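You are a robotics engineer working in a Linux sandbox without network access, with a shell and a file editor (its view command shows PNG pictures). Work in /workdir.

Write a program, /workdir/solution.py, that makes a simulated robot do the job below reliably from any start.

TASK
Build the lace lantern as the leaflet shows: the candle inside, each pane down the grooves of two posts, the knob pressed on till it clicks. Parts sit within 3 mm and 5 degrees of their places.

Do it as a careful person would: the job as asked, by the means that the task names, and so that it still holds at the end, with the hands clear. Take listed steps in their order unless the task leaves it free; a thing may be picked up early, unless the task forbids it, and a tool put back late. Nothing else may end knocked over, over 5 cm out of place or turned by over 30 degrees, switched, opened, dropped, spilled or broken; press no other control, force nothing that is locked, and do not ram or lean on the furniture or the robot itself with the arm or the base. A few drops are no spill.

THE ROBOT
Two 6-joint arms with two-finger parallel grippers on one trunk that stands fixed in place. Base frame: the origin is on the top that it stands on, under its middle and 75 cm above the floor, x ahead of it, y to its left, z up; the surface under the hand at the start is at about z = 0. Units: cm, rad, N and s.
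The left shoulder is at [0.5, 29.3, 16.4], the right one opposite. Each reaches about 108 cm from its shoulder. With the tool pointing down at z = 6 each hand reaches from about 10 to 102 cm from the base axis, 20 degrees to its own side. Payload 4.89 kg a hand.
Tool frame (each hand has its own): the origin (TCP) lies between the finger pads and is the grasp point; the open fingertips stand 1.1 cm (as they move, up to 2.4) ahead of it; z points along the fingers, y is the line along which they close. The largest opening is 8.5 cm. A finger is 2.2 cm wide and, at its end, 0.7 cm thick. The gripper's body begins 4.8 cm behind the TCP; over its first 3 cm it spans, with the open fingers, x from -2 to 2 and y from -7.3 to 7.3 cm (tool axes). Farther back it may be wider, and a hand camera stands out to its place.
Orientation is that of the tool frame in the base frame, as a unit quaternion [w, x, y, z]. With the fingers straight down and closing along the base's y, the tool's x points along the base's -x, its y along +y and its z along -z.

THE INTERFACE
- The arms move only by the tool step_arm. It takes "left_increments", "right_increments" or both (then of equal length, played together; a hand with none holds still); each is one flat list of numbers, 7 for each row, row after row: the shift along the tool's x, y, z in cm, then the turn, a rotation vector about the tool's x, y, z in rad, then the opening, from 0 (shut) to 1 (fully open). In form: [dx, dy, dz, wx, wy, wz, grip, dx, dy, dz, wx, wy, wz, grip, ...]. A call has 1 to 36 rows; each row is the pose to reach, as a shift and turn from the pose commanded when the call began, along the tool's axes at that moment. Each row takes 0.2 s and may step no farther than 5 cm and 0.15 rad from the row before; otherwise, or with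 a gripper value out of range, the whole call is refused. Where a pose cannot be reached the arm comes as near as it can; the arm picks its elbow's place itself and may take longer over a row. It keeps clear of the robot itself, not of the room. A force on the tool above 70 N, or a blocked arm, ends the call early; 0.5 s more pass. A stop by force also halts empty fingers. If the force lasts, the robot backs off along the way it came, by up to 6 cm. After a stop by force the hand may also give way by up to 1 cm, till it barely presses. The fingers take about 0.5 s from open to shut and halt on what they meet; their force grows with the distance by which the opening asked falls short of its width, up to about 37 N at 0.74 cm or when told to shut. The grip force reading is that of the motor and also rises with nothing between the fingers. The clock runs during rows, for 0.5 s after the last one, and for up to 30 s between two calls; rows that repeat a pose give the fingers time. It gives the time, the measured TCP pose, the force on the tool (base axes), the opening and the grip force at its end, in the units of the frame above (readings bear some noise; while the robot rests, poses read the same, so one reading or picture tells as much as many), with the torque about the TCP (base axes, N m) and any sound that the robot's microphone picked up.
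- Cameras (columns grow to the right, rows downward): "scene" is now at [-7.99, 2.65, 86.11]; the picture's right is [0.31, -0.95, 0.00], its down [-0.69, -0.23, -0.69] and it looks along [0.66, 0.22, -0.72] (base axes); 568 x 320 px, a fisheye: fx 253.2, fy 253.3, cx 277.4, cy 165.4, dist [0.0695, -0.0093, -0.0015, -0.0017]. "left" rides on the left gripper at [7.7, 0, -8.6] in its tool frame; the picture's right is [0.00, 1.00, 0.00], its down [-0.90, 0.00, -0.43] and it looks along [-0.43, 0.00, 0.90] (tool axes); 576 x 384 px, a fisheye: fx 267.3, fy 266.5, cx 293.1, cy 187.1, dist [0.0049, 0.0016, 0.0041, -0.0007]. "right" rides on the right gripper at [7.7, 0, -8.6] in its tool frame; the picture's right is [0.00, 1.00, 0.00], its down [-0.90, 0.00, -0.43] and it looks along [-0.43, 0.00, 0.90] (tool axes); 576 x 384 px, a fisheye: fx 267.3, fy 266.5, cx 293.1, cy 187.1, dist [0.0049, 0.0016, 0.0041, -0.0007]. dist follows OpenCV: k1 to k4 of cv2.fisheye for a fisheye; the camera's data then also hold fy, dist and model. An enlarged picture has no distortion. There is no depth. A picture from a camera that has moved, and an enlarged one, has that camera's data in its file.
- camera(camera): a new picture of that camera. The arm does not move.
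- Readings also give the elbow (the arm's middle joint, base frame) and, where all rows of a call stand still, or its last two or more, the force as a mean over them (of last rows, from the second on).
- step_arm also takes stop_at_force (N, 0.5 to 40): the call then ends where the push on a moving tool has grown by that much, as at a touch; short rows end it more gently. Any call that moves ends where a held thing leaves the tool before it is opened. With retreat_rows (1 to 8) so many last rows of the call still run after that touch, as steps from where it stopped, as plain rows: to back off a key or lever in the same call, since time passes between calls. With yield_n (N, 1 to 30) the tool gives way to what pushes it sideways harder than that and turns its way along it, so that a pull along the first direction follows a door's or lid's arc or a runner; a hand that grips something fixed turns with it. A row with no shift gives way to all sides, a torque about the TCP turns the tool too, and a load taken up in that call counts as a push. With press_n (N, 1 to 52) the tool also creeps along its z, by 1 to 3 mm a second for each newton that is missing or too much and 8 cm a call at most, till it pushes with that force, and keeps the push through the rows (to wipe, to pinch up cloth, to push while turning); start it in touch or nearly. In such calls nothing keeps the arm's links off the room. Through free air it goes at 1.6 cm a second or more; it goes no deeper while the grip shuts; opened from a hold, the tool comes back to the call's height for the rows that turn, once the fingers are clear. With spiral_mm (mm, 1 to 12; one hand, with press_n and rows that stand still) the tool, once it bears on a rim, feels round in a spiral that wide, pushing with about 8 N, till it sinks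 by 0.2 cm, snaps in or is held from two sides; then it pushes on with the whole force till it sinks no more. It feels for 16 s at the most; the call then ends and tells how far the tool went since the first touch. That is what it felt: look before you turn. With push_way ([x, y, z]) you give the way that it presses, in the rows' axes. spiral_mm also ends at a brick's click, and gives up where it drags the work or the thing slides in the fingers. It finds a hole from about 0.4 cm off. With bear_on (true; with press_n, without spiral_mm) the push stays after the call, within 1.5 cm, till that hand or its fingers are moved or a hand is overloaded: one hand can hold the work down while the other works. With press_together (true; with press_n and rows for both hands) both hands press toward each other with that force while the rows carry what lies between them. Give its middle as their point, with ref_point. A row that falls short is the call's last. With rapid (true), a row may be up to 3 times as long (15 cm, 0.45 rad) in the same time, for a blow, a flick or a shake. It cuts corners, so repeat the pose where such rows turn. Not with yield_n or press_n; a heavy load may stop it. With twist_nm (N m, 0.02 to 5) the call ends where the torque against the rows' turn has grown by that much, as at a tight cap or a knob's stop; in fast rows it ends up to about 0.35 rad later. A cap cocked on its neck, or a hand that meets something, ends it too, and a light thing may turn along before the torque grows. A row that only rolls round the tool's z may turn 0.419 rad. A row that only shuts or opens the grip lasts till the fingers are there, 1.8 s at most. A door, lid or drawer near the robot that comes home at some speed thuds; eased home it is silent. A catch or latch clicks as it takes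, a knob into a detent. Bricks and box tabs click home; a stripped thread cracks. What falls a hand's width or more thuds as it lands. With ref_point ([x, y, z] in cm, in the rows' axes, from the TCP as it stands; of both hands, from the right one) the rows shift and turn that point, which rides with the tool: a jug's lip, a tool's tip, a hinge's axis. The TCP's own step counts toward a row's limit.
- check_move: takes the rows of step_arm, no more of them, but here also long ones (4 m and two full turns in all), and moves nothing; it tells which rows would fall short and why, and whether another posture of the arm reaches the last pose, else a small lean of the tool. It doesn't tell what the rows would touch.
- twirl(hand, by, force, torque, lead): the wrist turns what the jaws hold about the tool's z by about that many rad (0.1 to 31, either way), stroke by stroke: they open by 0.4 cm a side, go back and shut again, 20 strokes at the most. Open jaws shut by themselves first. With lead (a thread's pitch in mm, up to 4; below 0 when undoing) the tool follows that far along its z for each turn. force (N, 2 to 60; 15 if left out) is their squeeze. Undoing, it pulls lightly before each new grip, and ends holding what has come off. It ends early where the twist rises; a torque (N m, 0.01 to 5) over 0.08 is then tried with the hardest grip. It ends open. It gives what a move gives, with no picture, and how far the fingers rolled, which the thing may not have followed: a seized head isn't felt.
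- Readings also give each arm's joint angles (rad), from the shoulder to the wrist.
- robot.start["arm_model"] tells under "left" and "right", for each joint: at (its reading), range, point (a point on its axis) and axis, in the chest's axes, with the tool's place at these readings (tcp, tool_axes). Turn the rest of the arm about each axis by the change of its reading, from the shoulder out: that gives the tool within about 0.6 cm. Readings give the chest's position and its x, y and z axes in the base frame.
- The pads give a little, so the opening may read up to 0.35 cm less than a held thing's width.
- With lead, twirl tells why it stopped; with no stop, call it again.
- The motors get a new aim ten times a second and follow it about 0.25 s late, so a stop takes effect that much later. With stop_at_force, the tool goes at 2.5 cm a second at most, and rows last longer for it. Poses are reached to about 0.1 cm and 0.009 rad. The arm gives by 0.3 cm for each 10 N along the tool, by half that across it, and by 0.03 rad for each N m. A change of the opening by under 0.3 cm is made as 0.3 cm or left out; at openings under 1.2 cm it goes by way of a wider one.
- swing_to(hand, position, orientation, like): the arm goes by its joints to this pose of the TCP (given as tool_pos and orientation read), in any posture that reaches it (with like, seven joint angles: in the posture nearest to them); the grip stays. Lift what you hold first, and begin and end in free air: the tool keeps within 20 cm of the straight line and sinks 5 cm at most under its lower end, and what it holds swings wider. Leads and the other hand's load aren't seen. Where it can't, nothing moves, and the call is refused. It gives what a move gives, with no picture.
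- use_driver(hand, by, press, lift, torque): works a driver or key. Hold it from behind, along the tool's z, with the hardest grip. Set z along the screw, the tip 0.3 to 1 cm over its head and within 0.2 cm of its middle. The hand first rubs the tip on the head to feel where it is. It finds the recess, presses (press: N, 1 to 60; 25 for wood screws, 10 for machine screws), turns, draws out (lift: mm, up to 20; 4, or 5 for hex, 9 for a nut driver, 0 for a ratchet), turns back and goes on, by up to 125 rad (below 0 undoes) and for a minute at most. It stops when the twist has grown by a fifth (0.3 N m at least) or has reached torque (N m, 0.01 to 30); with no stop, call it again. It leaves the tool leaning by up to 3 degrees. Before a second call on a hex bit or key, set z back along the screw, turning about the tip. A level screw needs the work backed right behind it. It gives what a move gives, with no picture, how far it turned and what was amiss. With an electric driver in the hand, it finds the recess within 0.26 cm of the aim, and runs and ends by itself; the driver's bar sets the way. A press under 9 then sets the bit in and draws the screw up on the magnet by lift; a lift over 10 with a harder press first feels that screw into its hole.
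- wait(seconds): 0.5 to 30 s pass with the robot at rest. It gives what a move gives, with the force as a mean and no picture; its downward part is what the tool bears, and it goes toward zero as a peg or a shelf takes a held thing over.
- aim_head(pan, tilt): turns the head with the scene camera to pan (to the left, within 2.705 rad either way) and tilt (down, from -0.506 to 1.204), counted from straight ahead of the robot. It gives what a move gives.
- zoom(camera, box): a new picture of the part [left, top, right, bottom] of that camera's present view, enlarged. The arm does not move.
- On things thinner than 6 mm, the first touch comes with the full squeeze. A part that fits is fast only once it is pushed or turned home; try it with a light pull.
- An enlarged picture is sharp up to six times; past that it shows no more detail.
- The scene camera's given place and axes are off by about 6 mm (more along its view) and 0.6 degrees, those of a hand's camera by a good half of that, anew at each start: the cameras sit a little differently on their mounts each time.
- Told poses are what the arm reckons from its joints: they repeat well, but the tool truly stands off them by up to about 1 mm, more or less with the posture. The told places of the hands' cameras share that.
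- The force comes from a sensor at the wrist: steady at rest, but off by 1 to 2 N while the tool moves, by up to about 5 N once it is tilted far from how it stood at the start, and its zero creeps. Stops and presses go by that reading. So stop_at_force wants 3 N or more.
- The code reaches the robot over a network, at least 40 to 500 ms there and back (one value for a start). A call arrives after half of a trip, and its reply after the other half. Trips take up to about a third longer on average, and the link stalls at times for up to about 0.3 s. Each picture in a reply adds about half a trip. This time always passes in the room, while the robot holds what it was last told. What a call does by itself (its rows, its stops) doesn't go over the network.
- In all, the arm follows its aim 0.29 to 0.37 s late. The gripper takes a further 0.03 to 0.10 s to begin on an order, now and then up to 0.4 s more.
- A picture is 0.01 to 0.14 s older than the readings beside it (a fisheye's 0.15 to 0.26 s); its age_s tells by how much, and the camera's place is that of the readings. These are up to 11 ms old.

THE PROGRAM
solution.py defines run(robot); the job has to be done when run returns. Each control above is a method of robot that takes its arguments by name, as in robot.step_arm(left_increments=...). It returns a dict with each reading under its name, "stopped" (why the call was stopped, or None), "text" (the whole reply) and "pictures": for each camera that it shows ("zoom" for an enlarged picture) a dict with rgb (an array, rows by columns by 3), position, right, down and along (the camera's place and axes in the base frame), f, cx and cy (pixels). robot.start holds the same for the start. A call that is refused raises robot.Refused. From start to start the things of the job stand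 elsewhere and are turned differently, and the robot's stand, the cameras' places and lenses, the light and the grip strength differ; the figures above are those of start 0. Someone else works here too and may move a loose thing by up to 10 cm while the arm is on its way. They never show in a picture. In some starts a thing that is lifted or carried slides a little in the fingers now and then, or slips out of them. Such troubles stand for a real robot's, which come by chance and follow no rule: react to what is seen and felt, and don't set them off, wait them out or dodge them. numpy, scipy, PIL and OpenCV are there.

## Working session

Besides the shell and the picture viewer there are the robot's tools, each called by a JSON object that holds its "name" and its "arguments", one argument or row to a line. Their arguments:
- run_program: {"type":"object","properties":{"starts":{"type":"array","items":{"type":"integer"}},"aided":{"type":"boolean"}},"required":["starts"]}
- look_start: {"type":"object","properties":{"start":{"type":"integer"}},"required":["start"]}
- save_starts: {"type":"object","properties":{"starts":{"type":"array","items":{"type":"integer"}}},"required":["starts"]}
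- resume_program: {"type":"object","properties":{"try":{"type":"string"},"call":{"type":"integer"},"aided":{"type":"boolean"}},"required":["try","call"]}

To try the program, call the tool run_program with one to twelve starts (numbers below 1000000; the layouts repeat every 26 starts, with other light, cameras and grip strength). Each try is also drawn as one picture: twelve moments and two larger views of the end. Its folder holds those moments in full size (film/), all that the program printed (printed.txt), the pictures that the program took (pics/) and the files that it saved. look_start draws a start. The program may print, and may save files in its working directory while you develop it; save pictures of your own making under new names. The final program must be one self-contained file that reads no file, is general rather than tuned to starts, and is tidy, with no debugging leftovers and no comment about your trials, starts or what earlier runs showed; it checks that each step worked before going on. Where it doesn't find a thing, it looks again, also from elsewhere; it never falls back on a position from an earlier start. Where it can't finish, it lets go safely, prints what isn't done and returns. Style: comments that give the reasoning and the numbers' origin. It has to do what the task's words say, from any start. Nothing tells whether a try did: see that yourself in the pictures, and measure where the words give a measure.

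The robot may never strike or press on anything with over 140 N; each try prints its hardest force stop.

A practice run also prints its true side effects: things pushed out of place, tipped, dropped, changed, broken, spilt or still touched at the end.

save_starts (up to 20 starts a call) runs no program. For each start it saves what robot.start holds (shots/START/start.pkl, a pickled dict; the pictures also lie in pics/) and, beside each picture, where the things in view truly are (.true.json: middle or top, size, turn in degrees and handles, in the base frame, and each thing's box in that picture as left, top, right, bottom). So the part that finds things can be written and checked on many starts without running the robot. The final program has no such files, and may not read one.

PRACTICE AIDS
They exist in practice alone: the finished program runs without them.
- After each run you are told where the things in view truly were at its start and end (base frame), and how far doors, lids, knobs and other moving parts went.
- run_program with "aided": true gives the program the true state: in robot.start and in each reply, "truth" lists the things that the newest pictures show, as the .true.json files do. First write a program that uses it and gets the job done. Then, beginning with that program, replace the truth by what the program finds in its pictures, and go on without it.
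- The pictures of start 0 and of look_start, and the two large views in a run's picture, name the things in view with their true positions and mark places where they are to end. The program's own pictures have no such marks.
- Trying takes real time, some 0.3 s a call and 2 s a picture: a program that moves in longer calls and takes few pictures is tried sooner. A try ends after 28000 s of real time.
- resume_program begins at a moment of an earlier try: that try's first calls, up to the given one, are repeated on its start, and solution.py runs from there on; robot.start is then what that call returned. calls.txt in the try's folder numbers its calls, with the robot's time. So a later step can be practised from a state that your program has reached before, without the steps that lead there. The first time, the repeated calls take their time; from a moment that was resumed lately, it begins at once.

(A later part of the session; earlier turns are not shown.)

{"name": "run_program", "arguments": {
  "starts": [50,51,52,53,54,55,56,57,58,59]
}}

```text
start 50: the program ran to its end; ended at 139 s after 129 calls; force stops 0; side effects: none; picture: runs/027_start50/film.png
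truly, at the start (base frame, cm): lantern base middle [27.1, -8.1, 1.1], turned -73.0 degrees; candle cup middle [3.0, 15.4, 0.9], turned -26.0 degrees; flameless candle middle [7.8, -15.5, 3.2], turned 89.0 degrees; corner post middle [14.5, 12.1, 8.0], turned -64.0 degrees; lace pane middle [19.2, -27.5, 6.6], turned -98.0 degrees; corner post middle [19.8, 14.7, 8.0], turned 26.0 degrees; lace pane middle [23.7, -28.2, 6.6], turned -98.0 degrees; corner post middle [17.1, 6.7, 8.0], turned -64.0 degrees; lace pane middle [28.1, -28.8, 6.6], turned -98.0 degrees; corner post middle [22.5, 9.3, 8.0], turned -154.0 degrees; lace pane middle [32.6, -29.4, 6.6], turned -98.0 degrees; top frame middle [34.6, 13.1, 0.6], turned -79.0 degrees; lantern roof middle [48.8, -38.3, 3.5], turned 48.0 degrees; roof knob middle [26.1, -47.5, 1.6], turned 92.0 degrees; leaflet middle [55.0, -0.7, 13.3], turned -82.0 degrees; pane rack middle [25.9, -28.5, 1.5], turned -98.0 degrees
truly, at the end (base frame, cm): lantern base middle [27.1, -8.1, 1.1], turned -73.0 degrees; candle cup middle [8.7, 9.0, 0.9], turned -16.0 degrees; flameless candle middle [7.8, -15.5, 3.2], turned 89.0 degrees; corner post middle [14.5, 12.1, 8.0], turned -64.0 degrees; lace pane middle [19.2, -27.5, 6.6], turned -98.0 degrees; corner post middle [19.8, 14.7, 8.0], turned 26.0 degrees; lace pane middle [23.7, -28.2, 6.6], turned -98.0 degrees; corner post middle [17.1, 6.7, 8.0], turned -64.0 degrees; lace pane middle [28.1, -28.8, 6.6], turned -98.0 degrees; corner post middle [22.5, 9.3, 8.0], turned -154.0 degrees; lace pane middle [32.6, -29.4, 6.6], turned -98.0 degrees; top frame middle [34.6, 13.1, 0.6], turned -79.0 degrees; lantern roof middle [48.8, -38.3, 3.5], turned 48.0 degrees; roof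 knob middle [26.1, -47.5, 1.6], turned 92.0 degrees; post board middle [18.5, 10.7, 1.1], turned -64.0 degrees; pane rack middle [25.9, -28.5, 1.5], turned -98.0 degrees
Trying again: the cup was dropped.
Trying again: no arm can bring the cup to the lantern.
Trying again: no arm can bring the cup to the lantern.
Trying again: no arm can bring the cup to the lantern.
Trying again: no arm can bring the cup to the lantern.
Trying again: no arm can bring the cup to the lantern.
Trying again: the cup isn't where it was.
Trying again: no arm can bring the cup to the lantern.
Stopped: no arm can bring the cup to the lantern.
Not built in: cup, candle, post, pane, frame, roof, knob.
END real 198 cpu 42 pics 63

start 51: the program ran to its end; ended at 256 s after 170 calls; force stops 0; side effects: none; picture: runs/027_start51/film.png
truly, at the start (base frame, cm): lantern base middle [23.4, -4.2, 1.1], turned -79.0 degrees; candle cup middle [-8.2, 20.3, 0.9], turned -53.0 degrees; flameless candle middle [16.5, 37.4, 3.2], turned -68.0 degrees; corner post middle [11.3, 20.2, 8.0], turned -90.0 degrees; lace pane middle [7.5, -12.3, 6.6], turned -108.0 degrees; corner post middle [17.3, 20.1, 8.0], turned 0.0 degrees; lace pane middle [11.6, -13.7, 6.6], turned -108.0 degrees; corner post middle [11.3, 14.2, 8.0], turned -90.0 degrees; lace pane middle [14.4, -18.8, 6.6], turned -108.0 degrees; corner post middle [17.3, 14.1, 8.0], turned 180.0 degrees; lace pane middle [19.0, -19.4, 6.6], turned -108.0 degrees; top frame middle [31.1, 16.6, 0.6], turned -79.0 degrees; lantern roof middle [33.4, -37.7, 3.5], turned 100.0 degrees; roof knob middle [42.4, -23.6, 1.6], turned 64.0 degrees; leaflet middle [54.1, 0.5, 13.3], turned -80.0 degrees
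truly, at the end (base frame, cm): lantern base middle [23.4, -4.2, 1.1], turned -79.0 degrees; candle cup middle [23.5, -4.2, 2.5], turned -9.0 degrees; flameless candle middle [30.8, 7.2, 1.9], turned -71.0 degrees; corner post middle [11.3, 20.2, 8.0], turned -90.0 degrees; lace pane middle [7.5, -12.3, 6.6], turned -108.0 degrees; corner post middle [17.3, 20.1, 8.0], turned 0.0 degrees; lace pane middle [11.6, -13.7, 6.6], turned -108.0 degrees; corner post middle [11.3, 14.2, 8.0], turned -90.0 degrees; lace pane middle [14.4, -18.8, 6.6], turned -108.0 degrees; corner post middle [17.3, 14.1, 8.0], turned 180.0 degrees; lace pane middle [19.0, -19.4, 6.6], turned -108.0 degrees; top frame middle [31.1, 16.6, 0.6], turned -79.0 degrees; lantern roof middle [33.4, -37.7, 3.5], turned 100.0 degrees; roof knob middle [42.4, -23.6, 1.6], turned 64.0 degrees
Trying again: the cup was dropped.
Trying again: no arm can bring the cup to the lantern.
Trying again: the right arm stopped short (None).
Trying again: the candle was dropped.
Trying again: no arm can bring the candle to the lantern.
Trying again: no arm can bring the candle to the lantern.
Trying again: no arm can bring the candle to the lantern.
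Trying again: no arm can bring the candle to the lantern.
Stopped: no arm can bring the candle to the lantern.
Not built in: candle, post, pane, frame, roof, knob.
END real 288 cpu 62 pics 83

start 52: the program ran to its end; ended at 288 s after 232 calls; force stops 0; side effects: none; picture: runs/027_start52/film.png
truly, at the start (base frame, cm): lantern base middle [30.0, -4.9, 1.1], turned -59.0 degrees; candle cup middle [21.5, 34.7, 0.9], turned -117.0 degrees; flameless candle middle [12.3, 28.4, 3.2], turned 175.0 degrees; corner post middle [11.4, 8.7, 8.0], turned -55.0 degrees; lace pane middle [27.3, -31.8, 6.6], turned -54.0 degrees; corner post middle [16.3, 12.2, 8.0], turned 35.0 degrees; lace pane middle [30.9, -29.2, 6.6], turned -54.0 degrees; corner post middle [14.8, 3.8, 8.0], turned -55.0 degrees; lace pane middle [34.6, -26.5, 6.6], turned -54.0 degrees; corner post middle [19.7, 7.2, 8.0], turned -145.0 degrees; lace pane middle [38.2, -23.9, 6.6], turned -54.0 degrees; top frame middle [38.2, 16.6, 0.6], turned -79.0 degrees; lantern roof middle [49.1, -40.3, 3.5], turned -32.0 degrees; roof knob middle [20.9, -14.7, 1.6], turned -156.0 degrees; leaflet middle [58.4, 5.2, 13.3], turned -80.0 degrees; pane rack middle [32.8, -27.8, 1.5], turned -54.0 degrees
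truly, at the end (base frame, cm): lantern base middle [30.0, -4.9, 1.1], turned -59.0 degrees; candle cup middle [30.0, -4.9, 2.5], turned -171.0 degrees; flameless candle middle [25.3, 5.2, 1.9], turned -28.0 degrees; corner post middle [11.4, 8.7, 8.0], turned -55.0 degrees; lace pane middle [27.3, -31.8, 6.6], turned -54.0 degrees; corner post middle [16.3, 12.2, 8.0], turned 35.0 degrees; lace pane middle [30.9, -29.2, 6.6], turned -54.0 degrees; corner post middle [14.8, 3.8, 8.0], turned -55.0 degrees; lace pane middle [34.6, -26.5, 6.6], turned -54.0 degrees; corner post middle [19.7, 7.2, 8.0], turned -145.0 degrees; lace pane middle [38.2, -23.9, 6.6], turned -54.0 degrees; top frame middle [38.2, 16.6, 0.6], turned -79.0 degrees; lantern roof middle [49.1, -40.3, 3.5], turned -32.0 degrees; roof knob middle [20.9, -14.7, 1.6], turned -156.0 degrees
Trying again: the cup was dropped.
Trying again: the candle was dropped.
Trying again: no arm can bring the candle to the lantern.
Trying again: no arm can bring the candle to the lantern.
Trying again: no arm can bring the candle to the lantern.
Trying again: no arm can bring the candle to the lantern.
Trying again: no arm can bring the candle to the lantern.
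Trying again: no arm can bring the candle to the lantern.
Trying again: no arm can bring the candle to the lantern.
Stopped: no arm can bring the candle to the lantern.
Not built in: candle, post, pane, frame, roof, knob.
END real 321 cpu 67 pics 108

start 53: the program ran to its end; ended at 195 s after 150 calls; force stops 0; side effects: none; picture: runs/027_start53/film.png
truly, at the start (base frame, cm): lantern base middle [30.5, -4.2, 1.1], turned -79.0 degrees; candle cup middle [13.4, 29.4, 0.9], turned -164.0 degrees; flameless candle middle [7.1, 22.5, 3.2], turned 37.0 degrees; corner post middle [14.0, 12.2, 8.0], turned -97.0 degrees; lace pane middle [26.4, -23.7, 6.6], turned -81.0 degrees; corner post middle [20.0, 11.5, 8.0], turned -7.0 degrees; lace pane middle [30.8, -23.0, 6.6], turned -81.0 degrees; corner post middle [13.3, 6.2, 8.0], turned -97.0 degrees; lace pane middle [35.3, -22.3, 6.6], turned -81.0 degrees; corner post middle [19.2, 5.5, 8.0], turned 173.0 degrees; lace pane middle [39.7, -21.6, 6.6], turned -81.0 degrees; top frame middle [37.9, 21.9, 0.6], turned -63.0 degrees; lantern roof middle [43.7, -36.6, 3.5], turned -149.0 degrees; roof knob middle [15.1, -26.6, 1.6], turned -10.0 degrees; leaflet middle [60.2, -1.3, 13.3], turned -80.0 degrees; pane rack middle [33.0, -22.6, 1.5], turned -81.0 degrees
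truly, at the end (base frame, cm): lantern base middle [30.5, -4.2, 1.1], turned -79.0 degrees; candle cup middle [30.5, -4.2, 2.5], turned 120.0 degrees; flameless candle middle [30.4, -5.7, 6.5], turned -11.0 degrees; corner post middle [14.0, 12.2, 8.0], turned -97.0 degrees; lace pane middle [26.4, -23.7, 6.6], turned -81.0 degrees; corner post middle [20.0, 11.5, 8.0], turned -7.0 degrees; lace pane middle [30.8, -23.0, 6.6], turned -81.0 degrees; corner post middle [13.3, 6.2, 8.0], turned -97.0 degrees; lace pane middle [35.3, -22.3, 6.6], turned -81.0 degrees; corner post middle [19.2, 5.5, 8.0], turned 173.0 degrees; lace pane middle [39.7, -21.6, 6.6], turned -81.0 degrees; top frame middle [37.9, 21.9, 0.6], turned -63.0 degrees; lantern roof middle [43.7, -36.6, 3.5], turned -149.0 degrees; roof knob middle [15.1, -26.6, 1.6], turned -10.0 degrees
Trying again: the cup was dropped.
Trying again: the candle was dropped.
Stopped: can't find the candle again.
Not built in: candle, post, pane, frame, roof, knob.
END real 232 cpu 42 pics 65

start 54: the program ran to its end; ended at 261 s after 154 calls; force stops 0; side effects: none; picture: runs/027_start54/film.png
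truly, at the start (base frame, cm): lantern base middle [30.5, -11.3, 1.1], turned -79.0 degrees; candle cup middle [24.2, 26.6, 0.9], turned 2.0 degrees; flameless candle middle [12.9, 27.2, 3.2], turned 18.0 degrees; corner post middle [16.6, 12.0, 8.0], turned -107.0 degrees; lace pane middle [26.5, -30.1, 6.6], turned -79.0 degrees; corner post middle [22.3, 10.3, 8.0], turned -17.0 degrees; lace pane middle [30.9, -29.3, 6.6], turned -79.0 degrees; corner post middle [14.8, 6.3, 8.0], turned -107.0 degrees; lace pane middle [35.3, -28.4, 6.6], turned -79.0 degrees; corner post middle [20.6, 4.5, 8.0], turned 163.0 degrees; lace pane middle [39.7, -27.6, 6.6], turned -79.0 degrees; top frame middle [39.4, 11.0, 0.6], turned -77.0 degrees; lantern roof middle [32.4, -54.4, 3.5], turned -127.0 degrees; roof knob middle [7.9, -17.0, 1.6], turned -172.0 degrees; leaflet middle [62.2, -13.8, 13.3], turned -75.0 degrees; pane rack middle [33.1, -28.9, 1.5], turned -79.0 degrees
truly, at the end (base frame, cm): lantern base middle [30.5, -11.3, 1.1], turned -79.0 degrees; candle cup middle [30.6, -11.3, 2.5], turned -20.0 degrees; flameless candle middle [30.6, -11.3, 5.6], turned -59.0 degrees; corner post middle [16.6, 12.0, 8.0], turned -107.0 degrees; lace pane middle [26.5, -30.1, 6.6], turned -79.0 degrees; corner post middle [22.3, 10.3, 8.0], turned -17.0 degrees; lace pane middle [30.9, -29.3, 6.6], turned -79.0 degrees; corner post middle [14.8, 6.3, 8.0], turned -107.0 degrees; lace pane middle [35.3, -28.4, 6.6], turned -79.0 degrees; corner post middle [20.6, 4.5, 8.0], turned 163.0 degrees; lace pane middle [39.7, -27.6, 6.6], turned -79.0 degrees; top frame middle [39.4, 11.0, 0.6], turned -77.0 degrees; lantern roof middle [32.4, -54.4, 3.5], turned -127.0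 degrees; roof knob middle [7.9, -17.0, 1.6], turned -172.0 degrees
Trying again: the cup was dropped.
Trying again: the candle was dropped.
Stopped: can't find the candle again.
Not built in: candle, post, pane, frame, roof, knob.
END real 247 cpu 43 pics 64

start 55: the program ran to its end; ended at 135 s after 110 calls; force stops 0; side effects: none; picture: runs/027_start55/film.png
truly, at the start (base frame, cm): lantern base middle [7.7, -15.7, 1.1], turned 48.0 degrees; candle cup middle [0.8, 23.6, 0.9], turned -62.0 degrees; flameless candle middle [21.6, -3.6, 3.2], turned -98.0 degrees; corner post middle [13.4, 14.6, 8.0], turned -77.0 degrees; lace pane middle [22.7, -29.8, 6.6], turned -70.0 degrees; corner post middle [19.2, 15.9, 8.0], turned 13.0 degrees; lace pane middle [26.9, -28.3, 6.6], turned -70.0 degrees; corner post middle [14.7, 8.7, 8.0], turned -77.0 degrees; lace pane middle [31.2, -26.7, 6.6], turned -70.0 degrees; corner post middle [20.6, 10.1, 8.0], turned -167.0 degrees; lace pane middle [35.4, -25.1, 6.6], turned -70.0 degrees; top frame middle [30.7, 17.3, 0.6], turned -85.0 degrees; lantern roof middle [35.7, -47.0, 3.5], turned 88.0 degrees; roof knob middle [38.6, -18.6, 1.6], turned -121.0 degrees; leaflet middle [54.1, 3.3, 13.3], turned -78.0 degrees; pane rack middle [29.1, -27.5, 1.5], turned -70.0 degrees
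truly, at the end (base frame, cm): lantern base middle [7.9, -15.8, 1.1], turned 48.0 degrees; candle cup middle [8.0, -15.7, 2.5], turned -53.0 degrees; flameless candle middle [21.6, -3.6, 3.2], turned -98.0 degrees; corner post middle [13.4, 14.6, 8.0], turned -77.0 degrees; lace pane middle [22.7, -29.8, 6.6], turned -70.0 degrees; corner post middle [19.2, 15.9, 8.0], turned 13.0 degrees; lace pane middle [26.9, -28.3, 6.6], turned -70.0 degrees; corner post middle [14.7, 8.7, 8.0], turned -77.0 degrees; lace pane middle [31.2, -26.7, 6.6], turned -70.0 degrees; corner post middle [20.6, 10.1, 8.0], turned -167.0 degrees; lace pane middle [35.4, -25.1, 6.6], turned -70.0 degrees; top frame middle [30.7, 17.3, 0.6], turned -85.0 degrees; lantern roof middle [35.7, -47.0, 3.5], turned 88.0 degrees; roof knob middle [38.6, -18.6, 1.6], turned -121.0 degrees; pane rack middle [29.1, -27.5, 1.5], turned -70.0 degrees
Trying again: the cup was dropped.
Trying again: no arm can bring the cup to the lantern.
Trying again: no arm can bring the cup to the lantern.
Trying again: no arm can bring the cup to the lantern.
Trying again: no arm can bring the cup to the lantern.
Trying again: no arm can bring the cup to the lantern.
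Trying again: no arm can bring the cup to the lantern.
Trying again: no arm can bring the cup to the lantern.
Stopped: no arm can bring the cup to the lantern.
Not built in: cup, candle, post, pane, frame, roof, knob.
END real 198 cpu 42 pics 57

start 56: the program ran to its end; ended at 290 s after 163 calls; force stops 0; side effects: none; picture: runs/027_start56/film.png
truly, at the start (base frame, cm): lantern base middle [32.4, -2.4, 1.1], turned -59.0 degrees; candle cup middle [13.1, 30.1, 0.9], turned -93.0 degrees; flameless candle middle [28.6, 16.3, 3.2], turned -16.0 degrees; corner post middle [9.9, 11.2, 8.0], turned -73.0 degrees; lace pane middle [24.5, -19.1, 6.6], turned -110.0 degrees; corner post middle [15.6, 13.0, 8.0], turned 17.0 degrees; lace pane middle [28.8, -20.6, 6.6], turned -110.0 degrees; corner post middle [11.7, 5.5, 8.0], turned -73.0 degrees; lace pane middle [33.0, -22.1, 6.6], turned -110.0 degrees; corner post middle [17.4, 7.3, 8.0], turned -163.0 degrees; lace pane middle [37.2, -23.6, 6.6], turned -110.0 degrees; top frame middle [42.8, 24.2, 0.6], turned -36.0 degrees; lantern roof middle [53.6, -38.9, 3.5], turned -158.0 degrees; roof knob middle [23.8, -32.4, 1.6], turned -117.0 degrees; leaflet middle [58.4, -7.2, 13.3], turned -65.0 degrees; pane rack middle [30.9, -21.3, 1.5], turned -110.0 degrees
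truly, at the end (base frame, cm): lantern base middle [32.4, -2.4, 1.1], turned -59.0 degrees; candle cup middle [32.4, -2.4, 2.5], turned -92.0 degrees; flameless candle middle [33.5, 2.7, 4.3], turned -2.0 degrees; corner post middle [9.9, 11.2, 8.0], turned -73.0 degrees; lace pane middle [24.5, -19.1, 6.6], turned -110.0 degrees; corner post middle [15.6, 13.0, 8.0], turned 17.0 degrees; lace pane middle [28.8, -20.6, 6.6], turned -110.0 degrees; corner post middle [11.7, 5.5, 8.0], turned -73.0 degrees; lace pane middle [33.0, -22.1, 6.6], turned -110.0 degrees; corner post middle [17.4, 7.3, 8.0], turned -163.0 degrees; lace pane middle [37.2, -23.6, 6.6], turned -110.0 degrees; top frame middle [42.8, 24.2, 0.6], turned -36.0 degrees; lantern roof middle [53.6, -38.9, 3.5], turned -158.0 degrees; roof knob middle [23.8, -32.4, 1.6], turned -117.0 degrees; leaflet middle [58.4, -7.2, 13.3], turned -65.0 degrees
Trying again: the cup was dropped.
Trying again: the candle was dropped.
Stopped: can't find the candle again.
Not built in: candle, post, pane, frame, roof, knob.
END real 271 cpu 50 pics 72

start 57: the program ran to its end; ended at 267 s after 204 calls; force stops 0; side effects: none; picture: runs/027_start57/film.png
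truly, at the start (base frame, cm): lantern base middle [34.1, -14.8, 1.1], turned -79.0 degrees; candle cup middle [11.5, 19.9, 0.9], turned 119.0 degrees; flameless candle middle [13.9, -7.1, 3.2], turned 17.0 degrees; corner post middle [22.3, 5.6, 8.0], turned -76.0 degrees; lace pane middle [32.6, -40.1, 6.6], turned -66.0 degrees; corner post middle [28.1, 7.0, 8.0], turned 14.0 degrees; lace pane middle [36.7, -38.2, 6.6], turned -66.0 degrees; corner post middle [23.7, -0.2, 8.0], turned -76.0 degrees; lace pane middle [40.8, -36.4, 6.6], turned -66.0 degrees; corner post middle [29.6, 1.2, 8.0], turned -166.0 degrees; lace pane middle [44.9, -34.5, 6.6], turned -66.0 degrees; top frame middle [41.7, 6.0, 0.6], turned -79.0 degrees; lantern roof middle [55.2, -49.9, 3.5], turned 58.0 degrees; roof knob middle [38.5, -52.0, 1.6], turned -124.0 degrees; leaflet middle [62.0, -9.5, 13.3], turned -77.0 degrees; pane rack middle [38.8, -37.3, 1.5], turned -66.0 degrees
truly, at the end (base frame, cm): lantern base middle [34.1, -14.8, 1.1], turned -79.0 degrees; candle cup middle [34.0, -14.8, 2.5], turned 66.0 degrees; flameless candle middle [34.1, -14.7, 5.6], turned 17.0 degrees; corner post middle [22.3, 5.6, 8.0], turned -76.0 degrees; lace pane middle [32.6, -40.1, 6.6], turned -66.0 degrees; corner post middle [28.1, 7.0, 8.0], turned 14.0 degrees; lace pane middle [36.7, -38.2, 6.6], turned -66.0 degrees; corner post middle [23.7, -0.2, 8.0], turned -76.0 degrees; lace pane middle [40.8, -36.4, 6.6], turned -66.0 degrees; corner post middle [29.6, 1.2, 8.0], turned -166.0 degrees; lace pane middle [44.9, -34.5, 6.6], turned -66.0 degrees; top frame middle [41.7, 6.0, 0.6], turned -79.0 degrees; lantern roof middle [55.2, -49.9, 3.5], turned 58.0 degrees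; roof knob middle [38.5, -52.0, 1.6], turned -124.0 degrees; post board middle [25.9, 3.4, 1.1], turned -76.0 degrees; leaflet middle [62.0, -9.5, 13.3], turned -77.0 degrees
Trying again: the cup was dropped.
Trying again: no arm can bring the cup to the lantern.
Trying again: the candle was dropped.
Trying again: no arm can bring the candle to the lantern.
Trying again: no arm can bring the candle to the lantern.
Trying again: no arm can bring the candle to the lantern.
Trying again: the left arm has no clear way.
Trying again: the left arm can't make way.
Trying again: the left arm can't make way.
Trying again: the left arm has no clear way.
Trying again: the left arm has no clear way.
Trying again: the left arm can't make way.
Trying again: the left arm can't make way.
Trying again: the left arm has no clear way.
Stopped: the left arm has no clear way.
Not built in: post, pane, frame, roof, knob.
END real 304 cpu 67 pics 96

start 58: the program ran to its end; ended at 331 s after 205 calls; force stops 0; side effects: none; picture: runs/027_start58/film.png
truly, at the start (base frame, cm): lantern base middle [17.1, -19.0, 1.1], turned -3.0 degrees; candle cup middle [9.3, 3.8, 0.9], turned 158.0 degrees; flameless candle middle [45.8, 26.7, 3.2], turned 77.0 degrees; corner post middle [23.4, 4.3, 8.0], turned -67.0 degrees; lace pane middle [31.5, -34.3, 6.6], turned -46.0 degrees; corner post middle [28.9, 6.7, 8.0], turned 23.0 degrees; lace pane middle [34.7, -31.1, 6.6], turned -46.0 degrees; corner post middle [25.7, -1.2, 8.0], turned -67.0 degrees; lace pane middle [38.0, -28.0, 6.6], turned -46.0 degrees; corner post middle [31.3, 1.2, 8.0], turned -157.0 degrees; lace pane middle [41.2, -24.9, 6.6], turned -46.0 degrees; top frame middle [39.5,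 9.6, 0.6], turned -75.0 degrees; lantern roof middle [30.1, -59.0, 3.5], turned -42.0 degrees; roof knob middle [33.9, -46.0, 1.6], turned 24.0 degrees; leaflet middle [61.5, -9.4, 13.3], turned -87.0 degrees; pane rack middle [36.3, -29.6, 1.5], turned -46.0 degrees
truly, at the end (base frame, cm): lantern base middle [17.1, -19.0, 1.1], turned -3.0 degrees; candle cup middle [17.1, -19.1, 2.5], turned -5.0 degrees; flameless candle middle [32.4, -24.7, 1.9], turned -35.0 degrees; corner post middle [23.4, 4.3, 8.0], turned -67.0 degrees; lace pane middle [31.5, -34.3, 6.6], turned -46.0 degrees; corner post middle [28.9, 6.7, 8.0], turned 23.0 degrees; lace pane middle [34.7, -31.1, 6.6], turned -46.0 degrees; corner post middle [25.7, -1.2, 8.0], turned -67.0 degrees; lace pane middle [38.1, -28.2, 6.6], turned -46.0 degrees; corner post middle [31.3, 1.2, 8.0], turned -157.0 degrees; lace pane middle [41.2, -24.9, 6.6], turned -46.0 degrees; top frame middle [39.5, 9.6, 0.6], turned -75.0 degrees; lantern roof middle [30.1, -59.0, 3.5], turned -42.0 degrees; roof knob middle [33.9, -46.0, 1.6], turned 24.0 degrees
Trying again: the cup was dropped.
Trying again: the candle was dropped.
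Trying again: no arm can bring the candle to the lantern.
Trying again: no arm can bring the candle to the lantern.
Trying again: no arm can bring the candle to the lantern.
Trying again: no arm can bring the candle to the lantern.
Stopped: can't find the candle again.
Not built in: candle, post, pane, frame, roof, knob.
END real 310 cpu 69 pics 93

start 59: the program ran to its end; ended at 171 s after 146 calls; force stops 0; side effects: none; picture: runs/027_start59/film.png
truly, at the start (base frame, cm): lantern base middle [30.5, -4.2, 1.1], turned -79.0 degrees; candle cup middle [16.8, 29.5, 0.9], turned 104.0 degrees; flameless candle middle [13.3, -10.3, 3.2], turned 18.0 degrees; corner post middle [18.9, 16.1, 8.0], turned -59.0 degrees; lace pane middle [27.7, -25.4, 6.6], turned -76.0 degrees; corner post middle [24.1, 19.2, 8.0], turned 31.0 degrees; lace pane middle [32.1, -24.3, 6.6], turned -76.0 degrees; corner post middle [22.0, 11.0, 8.0], turned -59.0 degrees; lace pane middle [36.5, -23.2, 6.6], turned -76.0 degrees; corner post middle [27.2, 14.1, 8.0], turned -149.0 degrees; lace pane middle [40.8, -22.1, 6.6], turned -76.0 degrees; top frame middle [36.5, 30.2, 0.6], turned -110.0 degrees; lantern roof middle [39.3, -44.1, 3.5], turned -144.0 degrees; roof knob middle [8.9, -22.4, 1.6], turned -167.0 degrees; leaflet middle [59.9, 0.8, 13.3], turned -74.0 degrees
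truly, at the end (base frame, cm): lantern base middle [30.5, -4.2, 1.1], turned -79.0 degrees; candle cup middle [22.2, 14.5, 3.1], turned 43.0 degrees; flameless candle middle [13.3, -10.3, 3.2], turned 18.0 degrees; corner post middle [18.9, 16.1, 8.0], turned -59.0 degrees; lace pane middle [27.7, -25.4, 6.6], turned -76.0 degrees; corner post middle [24.1, 19.2, 8.0], turned 31.0 degrees; lace pane middle [32.1, -24.3, 6.6], turned -76.0 degrees; corner post middle [22.1, 10.7, 8.0], turned -61.0 degrees; lace pane middle [36.5, -23.2, 6.6], turned -76.0 degrees; corner post middle [27.2, 14.1, 8.0], turned -149.0 degrees; lace pane middle [40.8, -22.1, 6.6], turned -76.0 degrees; top frame middle [36.5, 30.2, 0.6], turned -110.0 degrees; lantern roof middle [39.3, -44.1, 3.5], turned -144.0 degrees; roof knob middle [8.9, -22.4, 1.6], turned -167.0 degrees; post board middle [23.1, 15.1, 1.1], turned -59.0 degrees; leaflet middle [59.9, 0.8, 13.3], turned -74.0 degrees
Trying again: the cup isn't where it was.
Trying again: the cup was dropped.
Trying again: no arm can bring the cup to the lantern.
Trying again: no arm can bring the cup to the lantern.
Trying again: no arm can bring the cup to the lantern.
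Trying again: no arm can bring the cup to the lantern.
Trying again: no arm can bring the cup to the lantern.
Trying again: no arm can bring the cup to the lantern.
Stopped: no arm can bring the cup to the lantern.
Not built in: cup, candle, post, pane, frame, roof, knob.
END real 237 cpu 47 pics 76
```

```bash
cd /workdir/runs; for s in 50 51 52 55 57 58 59; do echo "== $s"; grep -h "DROP\|SOUGHT" 027_start$s/log.txt | sed -E 's/ true tilt/ T/; s/tilt [0-9.]+\]/]/' | cut -c1-120 | head -5; done; for s in 53 54 56; do echo "== $s"; grep -h "DROP\|SOUGHT\|seek " 027_start$s/log.txt | cut -c1-150 | tail -4; done; ls 027_start5[0-9]/seek* | tr '\n' ' ' | sed 's/027_start//g'
```

```text
== 50
  40.5 c43 DROP cup u 0.44 at [8.79 7.87 19.80 yaw 4.9 ]
  50.4 c54 SOUGHT cup [8.74 9.03 2.04 yaw -80.1 ] T 174 middle [8.76 8.95 1.19] looks 4
  59.6 c63 SOUGHT cup [8.74 8.93 2.12 yaw 20.3 ] T 174 middle [8.83 8.96 1.28] looks 4
  68.9 c72 SOUGHT cup [8.76 8.96 2.07 yaw -78.5 ] T 176 middle [8.77 8.9  1.22] looks 4
 101.1 c95 SOUGHT cup [5.75 57.05 2.50 yaw 95.6 ] T 177 middle [ 5.75 57.1   1.65] looks 10
== 51
  85.1 c55 DROP cup u 0.79 at [22.88 -4.54 4.21 yaw 41.1 ]
  98.7 c66 SOUGHT cup [23.56 -4.25 3.59 yaw 164.4 ] T 170 middle [23.42 -4.21  2.76] looks 4
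 110.2 c76 SOUGHT cup [23.35 -4.24 1.90 yaw -53.1 ] T 2 middle [23.33 -4.21  2.75] looks 4
 141.4 c92 DROP candle u 0.40 at [26.42 5.79 7.90 yaw 8.3 ]
 205.8 c137 SOUGHT candle [27.93 6.11 2.25 yaw 19.5 ] T 91 middle [30.95  7.18  2.21] looks 22
== 52
  44.4 c41 DROP cup u 0.67 at [29.41 -5.41 4.03 yaw -59.1 ]
  56.7 c52 SOUGHT cup [29.69 -5.03 1.72 yaw -122.5 ] T 9 middle [29.76 -4.92  2.56] looks 4
 107.3 c87 DROP candle u 0.44 at [24.16 15.26 12.00 yaw -11.7 ]
 122.0 c100 SOUGHT candle [25.86 6.41 1.20 yaw 62.5 ] T 88 middle [24.39  3.57  1.31] looks 6
 176.3 c141 SOUGHT candle [25.92 6.21 1.97 yaw -117.5 ] T 91 middle [24.44  3.37  1.92] looks 20
== 55
  62.8 c47 DROP cup u 0.57 at [6.16 -15.40 3.21 yaw 17.5 ]
  74.5 c58 SOUGHT cup [8.01 -15.84 1.54 yaw -77.8 ] T 0 middle [  8.01 -15.83   2.39] looks 4
  85.4 c67 SOUGHT cup [7.91 -15.97 3.41 yaw 54.5 ] T 170 middle [  8.   -15.85   2.58] looks 4
  95.2 c76 SOUGHT cup [8.02 -15.83 3.28 yaw 172.5 ] T 180 middle [  8.01 -15.83   2.43] looks 4
 106.5 c85 SOUGHT cup [7.95 -15.99 3.42 yaw 124.6 ] T 170 middle [  7.86 -15.87   2.58] looks 4
== 57
  79.9 c69 DROP cup u 0.64 at [34.00 -14.61 4.80 yaw -49.3 ]
 105.3 c88 SOUGHT cup [33.97 -14.81 4.10 yaw -51.6 ] T 169 middle [ 34.06 -14.93   3.26] looks 8
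 117.6 c97 SOUGHT cup [34.23 -14.79 1.42 yaw 102.7 ] T 5 middle [ 34.24 -14.86   2.27] looks 4
 135.5 c109 DROP candle u 0.17 at [21.56 -11.32 4.96 yaw 4.2 ]
 168.9 c134 SOUGHT candle [19.34 -18.49 1.83 yaw 73.4 ] T 91 middle [ 20.25 -15.43   1.77] looks 12
== 58
  98.0 c63 DROP cup u 0.45 at [7.66 22.40 19.58 yaw -138.5 ]
 113.9 c74 SOUGHT cup [6.32 21.76 -0.25 yaw 85.2 ] T 1 middle [ 6.32 21.75  0.6 ] looks 4
 177.0 c108 DROP candle u 0.74 at [17.04 -18.47 5.63 yaw -62.4 ]
 194.2 c121 SOUGHT candle [34.47 -22.07 1.82 yaw -124.4 ] T 91 middle [ 32.66 -24.72   1.77] looks 6
 207.3 c130 SOUGHT candle [34.09 -22.00 2.14 yaw -123.7 ] T 92 middle [ 32.32 -24.66   2.05] looks 4
== 59
  66.2 c66 DROP cup u 0.43 at [21.02 15.15 18.22 yaw -15.5 ]
  77.7 c77 SOUGHT cup [22.17 14.51 3.80 yaw -53.9 ] T 177 middle [22.19 14.48  2.95] looks 4
  88.0 c86 SOUGHT cup [22.23 14.53 3.91 yaw -15.9 ] T 177 middle [22.28 14.52  3.06] looks 4
 107.9 c102 SOUGHT cup [22.20 14.40 3.76 yaw 36.6 ] T 173 middle [22.28 14.46  2.92] looks 7
 125.5 c113 SOUGHT cup [22.13 14.68 4.03 yaw -67.3 ] T 168 middle [22.19 14.52  3.2 ] looks 6
== 53
 176.1 c138    seek candle close 3 fit 0.11 [38.85 17.95 2.43 yaw 33.4 tilt 50.8] [28.58 19.44 5.33 yaw 143.8 tilt 26.4]
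 181.0 c142    seek candle close 2 fit 0.32 [56.98 18.25 1.89 yaw -59.4 tilt 79.9] [62.52 18.96 1.87 yaw 99.9 tilt 87.0]
 187.8 c146    seek candle close 3 fit 0.22 [64.25 17.10 4.99 yaw -103.7 tilt 29.7] [65.00 15.75 5.34 yaw 164.7 tilt 8.6]
 194.5 c150    seek candle close 4 fit 0.15 [58.90 19.00 1.93 yaw 83.4 tilt 88.8] [65.70 16.75 2.07 yaw 57.3 tilt 88.5]
== 54
 232.8 c140    seek candle close 2 fit 0.10 [58.53 5.39 1.97 yaw 92.6 tilt 88.5] [62.14 3.14 1.70 yaw -147.3 tilt 87.7]
 240.2 c144    seek candle close 3 fit 0.10 [63.19 5.18 5.38 yaw 121.4 tilt 27.5] [62.37 5.69 4.93 yaw 18.2 tilt 25.7]
 247.8 c148    seek candle close 4 fit 0.10 [60.74 5.85 0.50 yaw -152.3 tilt 19.1] [62.64 4.83 4.39 yaw -174.5 tilt 45.0]
 256.0 c152    seek candle close 1 fit 0.00 [60.71 6.22 0.82 yaw -46.9 tilt 31.2] False
== 56
 259.6 c149    seek candle close 3 fit 0.14 [56.67 11.64 0.36 yaw -157.1 tilt 9.2] [59.11 11.63 5.20 yaw 10.9 tilt 15.2]
 268.9 c153    seek candle close 4 fit 0.12 [55.79 12.12 0.80 yaw 177.5 tilt 28.1] [60.30 9.19 5.07 yaw 150.8 tilt 22.7]
 276.1 c157    seek candle close 1 fit 0.00 [54.59 12.67 1.62 yaw -144.5 tilt 62.8] False
 283.5 c161    seek candle close 2 fit 0.09 [53.99 11.39 2.20 yaw 36.7 tilt 84.9] [57.43 9.91 2.99 yaw -169.9 tilt 66.7]
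50/seek_104.pkl 50/seek_113.pkl 50/seek_127.pkl 50/seek_54.pkl 50/seek_63.pkl 50/seek_72.pkl 50/seek_95.pkl 51/seek_137.pkl 51/seek_146.pkl 51/seek_159.pkl 51/seek_168.pkl 51/seek_66.pkl 51/seek_76.pkl 52/seek_100.pkl 52/seek_141.pkl 52/seek_152.pkl 52/seek_163.pkl 52/seek_214.pkl 52/seek_223.pkl 52/seek_232.pkl 52/seek_52.pkl 53/seek_150.pkl 53/seek_53.pkl 54/seek_152.pkl 54/seek_56.pkl 55/seek_103.pkl 55/seek_110.pkl 55/seek_58.pkl 55/seek_67.pkl 55/seek_76.pkl 55/seek_85.pkl 55/seek_94.pkl 56/seek_161.pkl 56/seek_66.pkl 57/seek_134.pkl 57/seek_143.pkl 57/seek_152.pkl 57/seek_177.pkl 57/seek_88.pkl 57/seek_97.pkl 58/seek_121.pkl 58/seek_130.pkl 58/seek_139.pkl 58/seek_146.pkl 58/seek_203.pkl 58/seek_74.pkl 59/seek_102.pkl 59/seek_113.pkl 59/seek_130.pkl 59/seek_144.pkl 59/seek_77.pkl 59/seek_86.pkl 
```

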